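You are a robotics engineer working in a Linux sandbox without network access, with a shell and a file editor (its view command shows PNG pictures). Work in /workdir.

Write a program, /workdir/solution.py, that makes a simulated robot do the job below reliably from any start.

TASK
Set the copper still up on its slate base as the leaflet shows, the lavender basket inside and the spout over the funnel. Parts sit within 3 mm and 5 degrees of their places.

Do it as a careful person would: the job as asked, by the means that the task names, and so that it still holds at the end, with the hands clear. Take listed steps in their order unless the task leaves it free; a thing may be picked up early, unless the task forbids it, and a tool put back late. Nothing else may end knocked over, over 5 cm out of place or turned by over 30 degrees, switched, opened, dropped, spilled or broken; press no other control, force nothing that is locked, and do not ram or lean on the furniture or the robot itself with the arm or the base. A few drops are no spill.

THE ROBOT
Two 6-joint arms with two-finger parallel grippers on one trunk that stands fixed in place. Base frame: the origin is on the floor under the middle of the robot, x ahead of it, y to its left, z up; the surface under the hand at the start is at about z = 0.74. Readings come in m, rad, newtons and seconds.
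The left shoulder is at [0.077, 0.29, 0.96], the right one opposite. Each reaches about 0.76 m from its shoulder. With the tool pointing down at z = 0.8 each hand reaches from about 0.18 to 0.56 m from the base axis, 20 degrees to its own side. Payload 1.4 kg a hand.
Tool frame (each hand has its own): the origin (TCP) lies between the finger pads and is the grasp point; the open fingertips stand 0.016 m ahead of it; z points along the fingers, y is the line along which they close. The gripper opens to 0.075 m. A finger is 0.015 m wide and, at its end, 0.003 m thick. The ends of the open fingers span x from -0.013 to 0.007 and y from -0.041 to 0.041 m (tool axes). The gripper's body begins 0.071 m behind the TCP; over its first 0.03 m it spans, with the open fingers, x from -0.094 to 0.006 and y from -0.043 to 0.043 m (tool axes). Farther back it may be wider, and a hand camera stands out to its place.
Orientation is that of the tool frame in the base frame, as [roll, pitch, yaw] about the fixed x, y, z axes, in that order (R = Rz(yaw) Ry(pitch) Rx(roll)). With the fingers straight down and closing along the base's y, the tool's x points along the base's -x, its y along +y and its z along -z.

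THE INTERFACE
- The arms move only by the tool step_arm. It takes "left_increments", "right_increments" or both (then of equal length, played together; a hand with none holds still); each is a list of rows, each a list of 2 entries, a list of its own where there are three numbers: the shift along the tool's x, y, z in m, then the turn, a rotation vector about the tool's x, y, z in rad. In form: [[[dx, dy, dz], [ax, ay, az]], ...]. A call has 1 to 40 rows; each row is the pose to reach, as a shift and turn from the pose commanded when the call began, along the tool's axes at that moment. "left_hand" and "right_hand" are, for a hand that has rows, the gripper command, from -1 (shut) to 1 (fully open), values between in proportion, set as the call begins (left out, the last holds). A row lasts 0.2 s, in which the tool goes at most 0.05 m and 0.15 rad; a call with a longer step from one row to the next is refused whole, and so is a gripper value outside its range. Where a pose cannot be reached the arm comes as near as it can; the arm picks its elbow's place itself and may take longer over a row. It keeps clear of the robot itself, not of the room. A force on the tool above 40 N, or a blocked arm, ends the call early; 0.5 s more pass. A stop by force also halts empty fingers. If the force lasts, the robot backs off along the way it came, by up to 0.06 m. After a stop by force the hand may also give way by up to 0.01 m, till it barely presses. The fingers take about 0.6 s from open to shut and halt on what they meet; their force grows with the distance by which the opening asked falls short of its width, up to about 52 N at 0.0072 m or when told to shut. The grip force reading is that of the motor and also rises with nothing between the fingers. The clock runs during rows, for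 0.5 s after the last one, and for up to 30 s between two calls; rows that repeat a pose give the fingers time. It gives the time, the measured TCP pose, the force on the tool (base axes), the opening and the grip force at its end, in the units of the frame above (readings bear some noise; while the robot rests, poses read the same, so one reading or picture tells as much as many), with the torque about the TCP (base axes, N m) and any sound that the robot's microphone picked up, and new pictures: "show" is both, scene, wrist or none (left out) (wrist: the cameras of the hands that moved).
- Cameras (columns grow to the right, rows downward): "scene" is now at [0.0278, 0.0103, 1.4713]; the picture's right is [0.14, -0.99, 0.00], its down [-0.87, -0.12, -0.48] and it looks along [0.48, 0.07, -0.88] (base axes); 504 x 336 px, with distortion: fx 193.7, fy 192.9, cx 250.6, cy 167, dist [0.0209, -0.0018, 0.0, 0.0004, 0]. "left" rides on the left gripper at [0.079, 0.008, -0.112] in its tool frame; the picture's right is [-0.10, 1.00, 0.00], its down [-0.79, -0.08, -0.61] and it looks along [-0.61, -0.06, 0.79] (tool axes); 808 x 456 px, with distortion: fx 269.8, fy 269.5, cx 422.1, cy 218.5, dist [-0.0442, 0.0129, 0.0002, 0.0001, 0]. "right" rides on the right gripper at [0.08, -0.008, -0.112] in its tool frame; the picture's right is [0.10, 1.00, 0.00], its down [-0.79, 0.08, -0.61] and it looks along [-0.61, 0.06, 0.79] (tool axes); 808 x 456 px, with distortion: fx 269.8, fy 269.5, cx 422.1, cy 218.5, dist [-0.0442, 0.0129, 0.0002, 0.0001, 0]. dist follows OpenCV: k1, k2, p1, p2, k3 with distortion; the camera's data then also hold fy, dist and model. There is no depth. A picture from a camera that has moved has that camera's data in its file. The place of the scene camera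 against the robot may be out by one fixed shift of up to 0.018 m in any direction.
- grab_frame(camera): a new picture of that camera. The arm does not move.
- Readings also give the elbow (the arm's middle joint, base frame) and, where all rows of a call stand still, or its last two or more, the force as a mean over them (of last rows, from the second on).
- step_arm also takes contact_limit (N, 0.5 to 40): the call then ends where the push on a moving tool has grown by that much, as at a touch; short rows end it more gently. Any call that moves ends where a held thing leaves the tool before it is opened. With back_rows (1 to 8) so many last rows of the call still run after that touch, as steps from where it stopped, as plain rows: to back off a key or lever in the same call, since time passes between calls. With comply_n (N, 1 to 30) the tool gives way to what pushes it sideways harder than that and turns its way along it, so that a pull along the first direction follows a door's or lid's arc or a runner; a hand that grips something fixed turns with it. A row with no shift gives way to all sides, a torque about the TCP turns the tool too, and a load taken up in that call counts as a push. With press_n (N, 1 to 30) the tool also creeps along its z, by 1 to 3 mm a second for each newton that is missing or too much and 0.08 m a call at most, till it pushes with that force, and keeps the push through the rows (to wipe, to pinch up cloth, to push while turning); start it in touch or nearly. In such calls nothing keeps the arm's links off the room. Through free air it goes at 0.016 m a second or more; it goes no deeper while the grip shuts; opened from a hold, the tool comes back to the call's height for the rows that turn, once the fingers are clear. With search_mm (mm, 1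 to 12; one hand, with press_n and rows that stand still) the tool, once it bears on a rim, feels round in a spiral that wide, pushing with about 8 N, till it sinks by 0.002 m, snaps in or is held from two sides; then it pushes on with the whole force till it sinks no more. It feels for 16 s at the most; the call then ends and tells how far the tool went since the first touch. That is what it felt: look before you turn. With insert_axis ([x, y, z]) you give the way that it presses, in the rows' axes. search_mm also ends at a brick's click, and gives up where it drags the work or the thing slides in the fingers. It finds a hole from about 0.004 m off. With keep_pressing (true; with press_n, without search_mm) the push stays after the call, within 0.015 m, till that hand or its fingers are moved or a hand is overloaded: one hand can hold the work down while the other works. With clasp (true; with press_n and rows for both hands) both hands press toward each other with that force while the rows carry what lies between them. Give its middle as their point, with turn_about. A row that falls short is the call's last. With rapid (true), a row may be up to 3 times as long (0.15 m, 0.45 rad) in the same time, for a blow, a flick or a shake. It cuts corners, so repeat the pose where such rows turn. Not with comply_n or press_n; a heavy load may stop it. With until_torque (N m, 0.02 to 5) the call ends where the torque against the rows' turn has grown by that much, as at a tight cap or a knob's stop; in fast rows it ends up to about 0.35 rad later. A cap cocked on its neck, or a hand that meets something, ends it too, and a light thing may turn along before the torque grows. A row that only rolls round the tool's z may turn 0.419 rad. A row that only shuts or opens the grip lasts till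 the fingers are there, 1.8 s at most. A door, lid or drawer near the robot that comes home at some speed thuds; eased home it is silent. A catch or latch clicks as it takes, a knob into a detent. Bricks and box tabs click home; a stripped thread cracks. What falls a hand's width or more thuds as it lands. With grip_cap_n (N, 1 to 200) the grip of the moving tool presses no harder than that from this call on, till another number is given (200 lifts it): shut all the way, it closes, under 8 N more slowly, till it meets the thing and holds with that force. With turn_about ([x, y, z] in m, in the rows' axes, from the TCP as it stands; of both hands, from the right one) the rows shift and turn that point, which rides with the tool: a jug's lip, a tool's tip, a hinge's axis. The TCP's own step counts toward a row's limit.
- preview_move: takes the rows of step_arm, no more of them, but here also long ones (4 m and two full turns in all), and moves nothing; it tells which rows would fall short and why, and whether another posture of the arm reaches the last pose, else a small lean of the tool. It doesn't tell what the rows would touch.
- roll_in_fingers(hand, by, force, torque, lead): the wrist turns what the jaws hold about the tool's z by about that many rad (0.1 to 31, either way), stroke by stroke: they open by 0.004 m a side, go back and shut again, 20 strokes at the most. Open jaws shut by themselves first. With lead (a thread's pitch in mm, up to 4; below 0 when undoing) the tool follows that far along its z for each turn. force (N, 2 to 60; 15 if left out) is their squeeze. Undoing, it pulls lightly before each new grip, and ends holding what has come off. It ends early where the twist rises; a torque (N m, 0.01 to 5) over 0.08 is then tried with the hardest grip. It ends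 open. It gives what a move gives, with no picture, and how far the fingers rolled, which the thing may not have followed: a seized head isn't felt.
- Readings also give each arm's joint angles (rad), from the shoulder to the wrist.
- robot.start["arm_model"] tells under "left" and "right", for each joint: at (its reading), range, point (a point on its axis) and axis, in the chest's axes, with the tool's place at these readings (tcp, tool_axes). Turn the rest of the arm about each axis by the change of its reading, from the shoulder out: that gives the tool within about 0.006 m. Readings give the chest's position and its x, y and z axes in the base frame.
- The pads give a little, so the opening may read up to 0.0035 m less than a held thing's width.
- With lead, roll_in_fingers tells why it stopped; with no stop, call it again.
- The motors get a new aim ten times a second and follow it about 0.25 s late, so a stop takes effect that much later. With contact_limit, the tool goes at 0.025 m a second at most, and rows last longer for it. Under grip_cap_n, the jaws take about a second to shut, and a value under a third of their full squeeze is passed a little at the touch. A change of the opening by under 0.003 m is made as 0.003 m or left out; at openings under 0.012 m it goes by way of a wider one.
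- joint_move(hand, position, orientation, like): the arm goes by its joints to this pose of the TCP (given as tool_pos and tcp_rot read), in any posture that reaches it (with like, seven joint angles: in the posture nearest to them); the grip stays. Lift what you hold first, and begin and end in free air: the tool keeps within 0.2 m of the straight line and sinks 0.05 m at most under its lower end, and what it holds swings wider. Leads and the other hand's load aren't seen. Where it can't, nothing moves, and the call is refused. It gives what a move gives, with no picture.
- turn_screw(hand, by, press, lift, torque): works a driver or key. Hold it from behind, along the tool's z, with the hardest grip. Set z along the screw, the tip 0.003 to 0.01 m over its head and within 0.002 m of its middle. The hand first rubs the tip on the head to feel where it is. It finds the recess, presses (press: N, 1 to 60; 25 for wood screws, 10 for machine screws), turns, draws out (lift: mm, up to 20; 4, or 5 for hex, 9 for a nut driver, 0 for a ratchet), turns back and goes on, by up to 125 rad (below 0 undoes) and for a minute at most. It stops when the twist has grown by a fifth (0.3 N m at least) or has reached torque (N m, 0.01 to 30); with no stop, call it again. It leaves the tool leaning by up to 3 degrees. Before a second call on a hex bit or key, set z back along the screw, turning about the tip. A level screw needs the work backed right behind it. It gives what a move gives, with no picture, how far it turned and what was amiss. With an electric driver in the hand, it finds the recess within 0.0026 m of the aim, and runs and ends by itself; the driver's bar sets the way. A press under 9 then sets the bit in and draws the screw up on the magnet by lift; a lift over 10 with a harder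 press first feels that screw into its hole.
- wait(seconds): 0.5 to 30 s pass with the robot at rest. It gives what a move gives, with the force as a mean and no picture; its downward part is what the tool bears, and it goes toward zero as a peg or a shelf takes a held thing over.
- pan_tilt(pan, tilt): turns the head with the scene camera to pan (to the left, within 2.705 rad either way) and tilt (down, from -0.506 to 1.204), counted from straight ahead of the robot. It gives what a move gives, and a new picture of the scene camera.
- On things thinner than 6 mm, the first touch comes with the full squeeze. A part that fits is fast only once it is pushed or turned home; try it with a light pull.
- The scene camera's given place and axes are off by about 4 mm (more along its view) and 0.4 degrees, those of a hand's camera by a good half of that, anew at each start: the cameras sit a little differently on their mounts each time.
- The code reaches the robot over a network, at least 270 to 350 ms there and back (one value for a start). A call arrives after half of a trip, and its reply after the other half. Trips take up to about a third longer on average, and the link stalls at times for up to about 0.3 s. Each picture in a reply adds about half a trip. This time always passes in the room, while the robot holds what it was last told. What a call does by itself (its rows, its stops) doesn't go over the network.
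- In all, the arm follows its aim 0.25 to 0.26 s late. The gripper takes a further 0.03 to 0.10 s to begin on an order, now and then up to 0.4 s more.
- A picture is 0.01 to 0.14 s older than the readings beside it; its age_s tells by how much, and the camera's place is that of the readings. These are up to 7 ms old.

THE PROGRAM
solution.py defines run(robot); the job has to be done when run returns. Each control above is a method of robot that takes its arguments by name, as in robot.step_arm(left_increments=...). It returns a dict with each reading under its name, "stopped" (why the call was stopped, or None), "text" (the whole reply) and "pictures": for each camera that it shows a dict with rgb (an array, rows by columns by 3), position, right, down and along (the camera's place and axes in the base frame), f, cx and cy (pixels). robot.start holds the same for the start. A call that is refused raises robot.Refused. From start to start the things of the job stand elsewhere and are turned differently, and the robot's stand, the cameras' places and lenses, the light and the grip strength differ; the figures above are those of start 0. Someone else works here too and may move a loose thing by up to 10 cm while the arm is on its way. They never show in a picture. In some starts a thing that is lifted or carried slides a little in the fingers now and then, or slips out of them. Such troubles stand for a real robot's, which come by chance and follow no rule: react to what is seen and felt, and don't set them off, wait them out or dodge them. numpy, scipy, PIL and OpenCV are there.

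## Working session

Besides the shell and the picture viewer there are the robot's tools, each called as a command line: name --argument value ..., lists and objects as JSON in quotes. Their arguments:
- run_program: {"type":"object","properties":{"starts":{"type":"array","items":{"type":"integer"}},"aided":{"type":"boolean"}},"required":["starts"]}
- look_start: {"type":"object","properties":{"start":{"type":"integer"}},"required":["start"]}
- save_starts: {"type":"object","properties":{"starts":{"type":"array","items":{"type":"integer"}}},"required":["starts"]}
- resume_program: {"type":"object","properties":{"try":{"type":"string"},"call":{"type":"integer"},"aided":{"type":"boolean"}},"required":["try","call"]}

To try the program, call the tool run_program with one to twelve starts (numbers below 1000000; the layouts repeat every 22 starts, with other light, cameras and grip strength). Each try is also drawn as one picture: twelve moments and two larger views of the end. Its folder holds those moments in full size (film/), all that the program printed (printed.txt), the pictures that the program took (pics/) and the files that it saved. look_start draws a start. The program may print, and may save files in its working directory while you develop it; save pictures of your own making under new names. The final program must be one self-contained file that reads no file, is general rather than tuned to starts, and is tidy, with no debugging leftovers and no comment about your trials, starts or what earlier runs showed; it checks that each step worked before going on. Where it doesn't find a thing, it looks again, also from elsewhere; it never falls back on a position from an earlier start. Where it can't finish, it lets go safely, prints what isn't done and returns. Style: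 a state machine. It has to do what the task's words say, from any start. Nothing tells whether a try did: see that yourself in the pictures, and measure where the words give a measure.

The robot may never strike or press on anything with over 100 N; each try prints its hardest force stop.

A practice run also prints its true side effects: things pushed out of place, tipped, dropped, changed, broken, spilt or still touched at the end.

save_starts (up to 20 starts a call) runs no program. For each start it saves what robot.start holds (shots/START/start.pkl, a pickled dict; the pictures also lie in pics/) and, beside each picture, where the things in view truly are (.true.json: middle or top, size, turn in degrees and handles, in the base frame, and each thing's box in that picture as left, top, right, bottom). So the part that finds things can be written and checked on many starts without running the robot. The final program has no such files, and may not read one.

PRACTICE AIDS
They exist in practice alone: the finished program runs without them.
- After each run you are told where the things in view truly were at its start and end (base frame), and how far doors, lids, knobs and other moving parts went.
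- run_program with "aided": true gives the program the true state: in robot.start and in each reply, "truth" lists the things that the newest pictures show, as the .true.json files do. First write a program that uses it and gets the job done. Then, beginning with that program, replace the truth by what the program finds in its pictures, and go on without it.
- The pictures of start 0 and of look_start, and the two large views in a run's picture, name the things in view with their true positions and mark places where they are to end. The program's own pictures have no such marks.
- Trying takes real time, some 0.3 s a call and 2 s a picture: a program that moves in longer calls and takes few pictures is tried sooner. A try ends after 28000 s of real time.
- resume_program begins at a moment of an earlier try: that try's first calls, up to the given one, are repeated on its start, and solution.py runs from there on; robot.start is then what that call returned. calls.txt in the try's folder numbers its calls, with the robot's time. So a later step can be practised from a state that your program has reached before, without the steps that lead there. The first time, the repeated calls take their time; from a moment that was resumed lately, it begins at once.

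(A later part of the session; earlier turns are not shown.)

```bash
cd /workdir && wc -l src/* && cat src/80_job.py
```

```text
   101 src/00_head.py
   122 src/10_kinematics.py
   154 src/20_mesh.py
    73 src/30_shapes.py
   397 src/40_vision.py
   371 src/50_find.py
   209 src/60_room.py
   312 src/65_plan.py
   149 src/70_motion.py
   543 src/80_job.py
  2431 total
# ---------------------------------------------------------------- the job

SURVEY = {  # x, y, z of the tool, then yaw, pitch and roll in degrees
    "left": ((0.25, 0.45, 1.0, 10, 0, 5), (0.32, 0.28, 0.94, 20, -15, 0), (0.26, 0.04, 0.96, 35, -10, 30),
             (0.33, 0.08, 0.97, -30, 0, 0), (0.5, 0.07, 0.98, -25, 50, 100), (0.47, 0.22, 0.95, 50, 15, 65),
             (0.48, 0.31, 0.95, -85, -5, 30), (0.47, 0.45, 0.96, 20, 12, 0)),
    "right": ((0.28, -0.32, 1.0, 0, 0, 0), (0.29, -0.24, 0.95, 80, 20, 80), (0.32, -0.18, 0.93, -40, -25, -25),
              (0.26, -0.08, 0.97, 45, -5, 40), (0.46, -0.08, 0.94, 15, 10, 15), (0.46, -0.12, 0.95, 45, 55, -95),
              (0.44, -0.28, 0.95, 85, -15, -25), (0.51, -0.31, 0.94, -10, 10, -30))}
ANY_WAY, ASIDE = ("seat", "table", "air"), ("table",)
POINTING = ("pot", "pipe")


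class Job:
    """The state machine. Each state is a method that gives the next one."""

    MOST_SETBACKS, MOST_LOOKS = 10, 14
    NEAR_ENOUGH, TRUE_ENOUGH = 2.2 * MM, 3.2 * DEG

    def __init__(self, robot):
        self.world = World()
        self.things = self.world.things
        self.room = Room(self.world)
        self.planner = Planner(self.world, self.room)
        self.arms = {hand: Arm(robot, self.room, hand) for hand in HANDS}
        self.agenda = None
        self.setbacks = collections.Counter()
        self.missing, self.lowerings = {}, 0
        self.move = self.aim = self.last_view = None

    def run(self):
        state = self.survey
        while state is not None:
            state = self.enter(state)

    def enter(self, state):
        try:
            return state()
        except Trouble as trouble:
            print(f"{self.name}: {trouble}")
            self.setbacks[self.name] += 1
            if state in (self.approach, self.grasp, self.lift, self.carry, self.lower, self.set_down) and not self.missing:
                self.planner.mishaps[self.arm.hand].append(self.aim)
                self.world.jolt(self.things, 1 * MM)
            return self.recover if self.setbacks[self.name] <= self.MOST_SETBACKS else self.give_up

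    @property
    def name(self):
        return self.agenda[0][0] if self.agenda else "the still"

    @property
    def part(self):
        return self.things[self.name]

    @property
    def arm(self):
        return self.arms[self.move.hand]

    @property
    def giver(self):
        """The hand that holds the part still for the other one, or None."""
        return self.world.steady and self.world.steady.hand

    # ------------------------------------------------------------ seeing

    def observe(self, arm, earlier=(), retake=True):
        """Fits an arm's new picture, and notes the things that are not where they were thought to be."""
        world = self.world
        view = self.last_view = world.admit(arm.view(), earlier)
        world.age()
        before, doubtful = world.snapshot(), {self.name} & set(world.known())
        for _ in range(2):
            world.restore(before)
            sure = [name for name in world.known() if name not in doubtful]
            world.fit([view], sure, fingers=arm.held() is None, search=True)
            wrong = {name for name in sure if self.things[name].holder is None and misfits(world, view, name)}
            doubtful |= wrong
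            if not wrong:
                break
        if retake and doubtful - {self.name} and not self.missing:
            world.restore(before)
            arm.stay(picture=True)
            return self.observe(arm, earlier, False)
        for name in sorted(doubtful, key=lambda name: (name != self.name, name)):
            if name != self.name and self.missing:
                break  # what is missing may stand in front of it
            if not refit(world, [view], name) and (name == self.name or gone(world, view, name)):
                self.missing[name] = world.in_room(self.things[name])[:3, 3]
        for each in world.views:
            each.calibration.play = each.play.copy()
        for each in self.arms.values():
            each.refresh()
        return view

    def look_at(self, places, weights, earlier=(), across=np.zeros(3)):
        """Takes a picture of some weighted places, from elsewhere than the earlier views."""
        options = []
        for arm in self.arms.values():
            if arm.hand != self.giver:
                with self.room.arms_parked([other(arm.hand)] if self.giver is None else []):
                    worth, tool = self.planner.lookout(arm.hand, places, weights, arm.gap, arm.load(), earlier, across)
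                options.append((worth * (0.3 if arm.held() is not None else 1.0 if arm.parked() else 1.4), arm, tool))
        _, arm, tool = max(options, key=lambda option: option[0])
        if self.giver is None:
            self.arms[other(arm.hand)].park()
        arm.travel(tool, picture=True)
        return self.observe(arm, earlier)

    def examine(self, names, earlier=()):
        """Takes another picture of some known parts; of one that points somewhere, not from its side."""
        places = np.vstack([apply(self.world.in_room(self.things[name]), landmarks(name)) for name in names])
        across = self.world.in_room(self.things[names[0]])[:3, 1] * (names[0] in POINTING)
        return self.look_at(places, np.ones(len(places)), earlier, across)

    def measure(self, name):
        """Fits a part that should be in its seat afresh, to pictures from two sides."""
        views = [self.examine([name], [self.last_view])]
        views.append(self.examine([name], views))
        self.suppose_seated(name, self.things[name].pose, 2 * MM)
        self.missing.pop(name, None)
        if not refit(self.world, views, name):
            self.missing[name] = self.things[name].centre()

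    def suppose_seated(self, name, M, spread):
        """Takes a part to stand upright at the height of its seat, between the pose M and its place."""
        tip, place = (2.5 if name == "funnel" else 0.5) * DEG, self.place(name)[:3, 3]
        seated = pose(rot_z(heading(M[:3, 0])), (*(M[:2, 3] + place[:2]) / 2, place[2]))
        self.world.put(name, seated, [spread, spread, 0.5 * MM, tip, tip, 1.5 * DEG])

    def find(self, name, volume, views, rolls, heights=(TABLE_Z,), guesses=()):
        poses = itertools.chain(guesses, racked(self.world, name), candidates(volume, name, rolls, heights))
        if locate(self.world, views, name, poses):
            self.missing.pop(name, None)
        return name not in self.missing

    def find_all(self, names, volume, views):
        for name in names:
            rolls = likely_rolls(name) if name in SMALL else [0.0]
            self.missing[name] = None
            if not self.find(name, volume, views, rolls):
                self.missing[name] = apply(next(candidates(volume, name, rolls)), MESHES[name].centre)
            elif name not in ("block", "pipe"):
                volume.barred |= volume.footprint(MESHES[name], self.things[name].pose)

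    def map_table(self, views):
        """Finds the table's edges, the large parts, then the small ones between them, and what else stands there."""
        fit_afresh(self.world, views)
        views = [view for view in views if not misfits(self.world, view, "base")]
        volume = Volume(views)
        self.room.near_edge, self.room.right_edge = volume.table_edges()
        volume.keep_to_table(self.room.near_edge, self.room.right_edge)
        volume.barred |= volume.footprint(MESHES["base"], self.things["base"].pose)
        self.find_all(LARGE, volume, views)
        between = Volume(views, self.world.obstacles())
        between.on_table = volume.on_table
        between.barred = ndimage.binary_dilation(volume.large_things(self.world), iterations=2)
        self.find_all(SMALL, between, views)
        fit_afresh(self.world, views)
        self.room.set_clutter(volume.clutter(volume.large_things(self.world)))
        for arm in self.arms.values():
            arm.refresh()

    def seek(self, name):
        """Looks for a thing round its last place, then wherever the table has not yet been seen well."""
        thing, views, last, volume = self.things[name], [], self.missing[name], Volume()
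        guesses = [] if thing.pose is None else [thing.pose]
        thing.pose = thing.holder = None
        volume.keep_to_table(self.room.near_edge, self.room.right_edge)
        volume.barred = self.room.heights > Volume.LOW_CLUTTER
        places = np.vstack([self.room.open_places(), last])
        doubt = np.exp(-np.linalg.norm((places - last)[:, :2], axis=1) / 0.06) + 0.01
        at_seat = name in SEATS and np.linalg.norm((self.place(name)[:3, 3] - last)[:2]) < 0.1
        doubt[-1] += 8 * at_seat
        guesses += askew(name, self.place(name)) if at_seat else []
        for _ in range(self.MOST_LOOKS):
            with self.room.wary_of(self.missing, [(thing.mesh, M) for M in guesses]):
                view = self.look_at(places, doubt, views)
            views.append(view)
            volume.add(view, self.world.obstacles(view))
            doubt *= 1 - 0.75 * np.sqrt(sharpness(view.camera, places)) * in_sight(view.eye, places, self.world.obstacles(view))
            heights = TABLE_Z, TABLE_Z + 18 * MM
            if len(views) % 2 == 0 and self.find(name, volume, views, likely_rolls(name), heights, guesses * (len(views) < 5)):
                self.room.set_clutter(self.room.heights * (volume.barred | ~volume.footprint(thing.mesh, thing.pose, 25 * MM)))
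                return
        raise Trouble(f"the {name} is nowhere to be seen")

    def seek_missing(self):
        while self.missing:
            self.seek(next(iter(self.missing)))

    # ------------------------------------------------------------ places

    def place(self, name):
        return self.things["base"].pose @ SEATS[name].pose

    def mouth(self, name):
        """The point in a part's upper opening to aim at: its middle, shifted a little to where it should be."""
        middle = apply(self.things[name].pose, MESHES[name].corners[:, 2].max() * Z)[:2]
        way = self.place(name)[:2, 3] - middle
        return middle + unit(way) * min(np.linalg.norm(way), 0.7 * MM)

    def seat_for(self, goal):
        """The part's place, shifted to suit what carries it, and with the goal's turn if that is free."""
        ideal, support = self.place(self.name), SEATS[self.name].support
        R = ideal[:3, :3] @ rot_z(nearest_like_spin(self.name, heading(goal[:3, 0]) - heading(ideal[:3, 0])))
        if support == "base":
            return pose(R, ideal[:3, 3])
        spot = self.mouth(support)
        if self.name == "pipe":
            far = self.mouth("pot")
            R = rot_z(heading(far - spot))
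            spot = (spot + far) / 2 - 0.07 * R[:2, 0]
        return pose(R, (*spot, ideal[2, 3]))

    def sits_right(self, name, grace=0.0):
        thing = self.things[name]
        if thing.pose is None or thing.holder is not None or name in self.missing:
            return False
        off = inverse(self.place(name)) @ thing.pose
        yaw = heading(off[:3, 0])
        angle = max(angle_between(off[:3, 2], Z), abs(wrap(yaw - nearest_like_spin(name, yaw))))
        middle = thing.mesh.centre * (name == "pipe", 0, 1)
        miss = (apply(off, middle) - middle) * ((0.6, 0.6, 1) if SEATS[name].support == "base" else 1)  # a ring holds these
        return np.linalg.norm(miss) < self.NEAR_ENOUGH * (1 + grace) and angle < self.TRUE_ENOUGH * (1 + grace)

    def done(self):
        return [name for name in SEATS if self.agenda is not None and (name, ANY_WAY) not in self.agenda]

    def disturbed(self):
        """The parts that were seated and no longer seem to be."""
        return [name for name in self.done() if not self.sits_right(name, 0.25 + 0.12 * self.setbacks[name])]

    def headroom(self, M, least):
        """The rise, from a least one on, at which the part at a pose is free of all around it."""
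        for rise in least + np.arange(0, 60, 5) * MM:
            points = apply(shift(z=rise) @ M, self.part.mesh.spheres[:, :3])
            if self.room.distances(points, 0, [self.name]).min() > 11 * MM:
                return rise
        return least

    def farthest_back(self, arm, tool, gap):
        """The pose straight back from a grasp that gives the best overview, if the arm can get there."""
        distances = STANDOFF + np.arange(-1, 7) * 12 * MM
        stops = tool @ pose(p=-np.outer(distances, Z))
        margin, clearance = arm.calibration.solve(stops)[1], self.room.clearances(arm.hand, stops, gap, [self.name])[:, 1:].min(1)
        free = np.where(distances > STANDOFF, (margin > 0.06) & (clearance > 8 * MM), margin > 0)
        return stops[max(np.cumprod(free).sum() - 1, 0)]

    # ------------------------------------------------------------ states

    def survey(self):
        """Pictures the table from both hands, calibrates the arms and finds everything."""
        views = []
        for arm in self.arms.values():
            arm.swing(PARK[arm.hand])
        for aside in (0.0, 0.03):
            for arm in self.arms.values():
                for x, y, z, *angles in SURVEY[arm.hand]:
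                    with contextlib.suppress(Trouble):
                        arm.swing(pose(pointing_down(*np.radians(angles)), (x - aside, y + aside, z)), picture=True)
                        views.append(self.world.admit(arm.view(), views))
                arm.swing(PARK[arm.hand])
            if locate_base(self.world, views):
                self.map_table(views)
                return self.take_stock
        raise Trouble("the slate base is nowhere to be seen")

    def take_stock(self):
        """Finds what the survey missed, and notes the parts that have to be brought out before the still is built."""
        self.seek_missing()
        self.agenda = [(name, ANY_WAY) for name in SEATS]
        for name in SEATS:
            self.things[name].pose = levelled(name, self.things[name].pose)
            step = self.planner.time_to_fetch(name)
            if step is not None:
                self.agenda.insert(self.agenda.index((step, ANY_WAY)), (name, ASIDE))
        return self.plan

    def plan(self):
        """Chooses the next move."""
        self.seek_missing()
        if self.giver is None and self.disturbed():
            return self.go_back
        if not self.agenda:
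            return self.inspect
        ways = self.agenda[0][1] if self.giver is None else ANY_WAY[:2]
        if ways == ANY_WAY and self.sits_right(self.name):
            self.agenda.pop(0)
            return self.plan
        self.part.pose = levelled(self.name, self.part.pose)
        self.move = self.planner.choose(self.name, self.place(self.name), ways, self.giver)
        if self.move is not None:
            return self.approach
        if ways == ASIDE and not self.sits_right(self.name, 3):
            self.agenda.pop(0)
            return self.plan
        self.examine([self.name])
        raise Trouble("no grasp is within reach")

    def approach(self):
        """Comes up to the part in two stages, with a picture at each."""
        arm, grasp, planned = self.arm, self.move.grasp, self.part.pose
        self.aim = planned @ grasp["tool"]
        if self.giver is None:
            self.arms[other(arm.hand)].park()
        arm.travel(self.farthest_back(arm, self.aim, grasp["gap"]), grasp["gap"], picture=True)
        for near in (False, True):
            if near:
                arm.line(self.part.pose @ grasp["tool"] @ back(STANDOFF), 18 * MM, rest=2, picture=True)
            self.observe(arm)
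            corners = self.part.mesh.corners
            moved = np.linalg.norm(apply(self.part.pose, corners) - apply(planned, corners), axis=1).max()
            if self.missing or moved > 7 * MM:
                raise Trouble("things are not as they were")
        return self.grasp

    def grasp(self):
        arm, grasp = self.arm, self.move.grasp
        goal = self.part.pose @ grasp["tool"]
        arm.line(goal, start=goal @ back(STANDOFF - 6 * MM))
        if np.linalg.norm(arm.miss(goal, FINGERTIP)) < 7 * MM:
            arm.home_in(goal, 1.0 * MM, FINGERTIP, 2)
        if np.linalg.norm(arm.miss(goal, FINGERTIP)) > 3.5 * MM:
            raise Trouble("the fingers met something")
        arm.grip(0.0)
        if not self.gripping(grasp["width"]):
            raise Trouble(f"the fingers shut to {arm.gap / MM:.0f} mm")
        M = inverse(arm.tool) @ self.part.pose
        M[1, 3] -= apply(M, grasp["point"])[1]
        self.world.put(self.name, M, np.r_[np.array([1, 0.6, 1]) * MM, np.array([1.5, 2.5, 1.5]) * DEG], arm.hand, grasp["point"])
        arm.refresh()
        self.lowerings = 0
        return self.lift

    def gripping(self, width):
        return max(width - 4.5 * MM, 1.5 * MM) < self.arm.gap < width + 3.5 * MM

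    def lift(self):
        """Frees the part: from the other hand, or straight up from where it stood."""
        arm = self.arm
        if self.giver is not None:
            giver, self.world.steady = self.arms[self.giver], None
            giver.grip(giver.gap + 18 * MM)
            giver.line(giver.tool @ back(STANDOFF))
            giver.park()
        else:
            arm.line(shift(z=self.headroom(self.world.in_room(self.part), 28 * MM)) @ arm.tool)
        return self.carry

    def carry(self):
        """Brings the part over its goal and looks at both."""
        arm = self.arm
        for _ in range(3):
            if not self.gripping(self.move.grasp["width"]):
                raise Trouble("the part has left the fingers")
            grasp = self.move.grasp.copy()
            grasp["tool"] = inverse(self.part.pose)
            move = self.planner.outlet(arm.hand, self.name, grasp, self.move.goal, self.move.onto)
            if move is None:
                raise Trouble("the part can't be set down as it is held")
            self.move, self.aim = move, move.goal @ grasp["tool"]
            rise = {"seat": self.headroom(move.goal, SEATS[self.name].depth + 12 * MM), "table": 22 * MM, "air": 0}[move.onto]
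            arm.travel(shift(z=rise) @ self.aim, picture=True)
            self.observe(arm)
            if self.missing:
                raise Trouble("things are not as they were")
            slid = self.part.pose @ grasp["tool"]
            if np.linalg.norm(turn_vector(slid[:3, :3])) < 6 * DEG:
                break
        if self.move.onto == "seat" and self.name in POINTING:
            return self.sight
        return self.offer if self.move.onto == "air" else self.lower

    def sight(self):
        """Has the other hand look at the held part too, since one picture leaves its turn in doubt."""
        self.world.steady = self.last_view
        with contextlib.suppress(Trouble):
            self.examine([self.name], [self.last_view])
        self.world.steady = None
        self.arms[other(self.move.hand)].park()
        if self.missing:
            raise Trouble("things are not as they were")
        return self.lower

    def offer(self):
        """Holds the part still for the other hand."""
        self.world.steady = self.last_view
        self.world.put(self.name, self.world.in_room(self.part), np.repeat([1.5 * MM, 1 * DEG], 3), about=self.move.grasp["point"])
        self.arm.refresh()
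        return self.plan

    def landing(self):
        """The tool's pose with the part at its goal, and the places in the tool frame at which the part comes to rest."""
        goal = self.seat_for(self.move.goal) if self.move.onto == "seat" else self.move.goal
        feet = np.array([(0, 0, 0), (0.14, 0, -0.025)])[:1 + (self.name == "pipe")]
        return goal @ inverse(self.part.pose), apply(self.part.pose, feet)

    def lower(self):
        """Lets the part straight down in stages, each of which makes up for the last one's miss."""
        arm, (tool, feet) = self.arm, self.landing()
        depth, tolerance = (SEATS[self.name].depth, 0.9 * MM) if self.move.onto == "seat" else (0, 2 * MM)
        self.lowerings += 1
        arm.line(shift(z=depth + 7 * MM) @ tool, start=shift(z=max(arm.miss(tool, feet)[0, 2], 0)) @ tool)
        for height in np.linspace(depth + 4 * MM, 3 * MM, int(depth / (7 * MM)) + 2):
            stage = shift(z=height) @ tool
            arm.line(stage, 6 * MM)
            if height < depth and arm.miss(stage, feet)[:, 2].min() > 4 * MM:
                raise Trouble("it is caught on the rim of its seat")
            arm.home_in(stage, tolerance, feet, 4 if height > depth else 1)
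        return self.centre if self.move.onto == "seat" else self.set_down

    def centre(self):
        """Looks at the part just over its seat, and brings it to the middle."""
        self.arm.stay(picture=True)
        self.observe(self.arm)
        if self.missing:
            raise Trouble("things are not as they were")
        tool, feet = self.landing()
        self.arm.home_in(shift(z=2.5 * MM) @ tool, 0.6 * MM, feet, 3)
        return self.set_down

    def set_down(self):
        arm, (tool, feet) = self.arm, self.landing()
        for push in (0.5 * MM, 4 * MM):
            arm.line(shift(z=-push) @ tool, 6 * MM, free=False)
            height = arm.miss(tool, feet)[:, 2].mean()
            if height < 1.8 * MM:
                break
        if self.move.onto == "seat" and height > min(0.6 * SEATS[self.name].depth, 7 * MM):
            raise Trouble(f"it stays {height / MM:.0f} mm above its seat")
        return self.release

    def release(self):
        arm, gap, M = self.arm, self.move.grasp["gap"], self.world.in_room(self.part)
        arm.grip(gap)
        arm.relax()
        if self.move.onto == "seat":
            self.suppose_seated(self.name, M, 1.1 * MM)
            self.world.jolt([name for name in self.done() if SEATS[name].cover == self.name], 0.6 * MM)
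        else:
            self.part.pose, self.part.holder = M, None
            settle(self.world, self.name, 4 * MM, 25 * DEG)
        arm.refresh()
        arm.line(self.farthest_back(arm, arm.tool, gap), 14 * MM, rest=2, picture=True)
        self.observe(arm)
        return self.check

    def check(self):
        """Goes on if the part sits in its place, or lies where it was to wait."""
        if self.move.onto == "seat":
            grace = 0.12 * self.setbacks[self.name]
            if self.name == "pot" and not self.missing:
                self.examine(["pot"])
            if not self.sits_right(self.name, grace) and set(self.missing) <= {self.name}:
                self.measure(self.name)
            if not self.sits_right(self.name, grace):
                raise Trouble("it does not sit in its place")
        if self.move.onto == "seat" or self.agenda[0][1] == ASIDE:
            self.agenda.pop(0)
        else:
            self.setbacks[self.name] += 1
        return self.plan

    def go_back(self):
        """Looks again at a disturbed part, and if it is off, has all that covers it taken off and put on again."""
        chain = self.disturbed()[:1]
        self.measure(chain[0])
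        if chain[0] not in self.disturbed() or self.missing:
            return self.plan
        while SEATS[chain[-1]].cover in self.done():
            chain.append(SEATS[chain[-1]].cover)
        self.agenda[:0] = [(name, ASIDE) for name in chain[:0:-1] if self.sits_right(name, 4)] + [(name, ANY_WAY) for name in chain]
        self.setbacks[chain[0]] += 1
        raise Trouble(f"the {chain[0]} has left its place")

    def recover(self):
        """Gets the hands free and the picture of things right again after a setback."""
        if self.agenda is None:
            return self.give_up if self.room.heights is None else self.take_stock
        arm = self.arm if self.move is not None else None
        if arm is not None and arm.held() is not None:
            if self.gripping(self.move.grasp["width"]):
                arm.relax()
                arm.line(shift(z=self.headroom(self.world.in_room(self.part), 0)) @ arm.tool)
                self.missing.pop(self.name, None)
                self.seek_missing()
                if self.lowerings >= 2:
                    self.move = self.move._replace(goal=None, onto="table")
                return self.carry
            self.missing[self.name] = apply(self.world.in_room(self.part), self.part.mesh.centre)
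            self.part.pose = self.part.holder = None
            arm.refresh()
        if arm is not None and arm.hand != self.giver:
            arm.relax()
            arm.grip(self.move.grasp["gap"])
            if self.room.clearances(arm.hand, arm.tool[None], arm.gap).min() < 12 * MM:
                arm.line(arm.tool @ back(STANDOFF), rest=2, picture=True)
                self.observe(arm)
        return self.plan

    def inspect(self):
        """Looks the finished still over, and takes the hands away."""
        self.world.jolt(SEATS, 0.5 * MM)
        for names in (["boiler", "dome", "thermometer"], ["pot", "funnel", "flask"]):
            self.examine(names, [self.last_view])
            if self.missing or self.disturbed():
                return self.plan
        for arm in self.arms.values():
            arm.park()
        print("The still is set up.")
        return None

    def give_up(self):
        """Sets down what is in the hand, takes the hands away and tells what is left."""
        for arm in self.arms.values():
            with contextlib.suppress(Trouble):
                if arm.held() is not None:
                    self.missing.clear()
                    self.move = self.move._replace(goal=None, onto="table")
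                    for state in (self.carry, self.lower, self.set_down):
                        state()
            with contextlib.suppress(Trouble):
                if arm.held() is not None or arm.hand == self.giver:
                    arm.grip(FULL_GAP)
                    arm.line(arm.tool @ back(STANDOFF))
                arm.park()
        print("Not done: " + ", ".join(name for name in SEATS if name not in self.done() or name in self.disturbed()))


def landmarks(name):
    """The points of a part that a picture should show; of the pot, its spout."""
    centres = MESHES[name].spheres[:, :3]
    return centres[centres[:, 0] > 50 * MM] if name == "pot" else centres[::4]


def nearest_like_spin(name, yaw):
    """Of the turns about its axis that leave a part the same, the nearest to a yaw."""
    period = np.pi / 2 if "stand" in name else 2 * np.pi
    return yaw if name in ROUND else period * np.round(yaw / period)


def run(robot):
    Job(robot).run()
```

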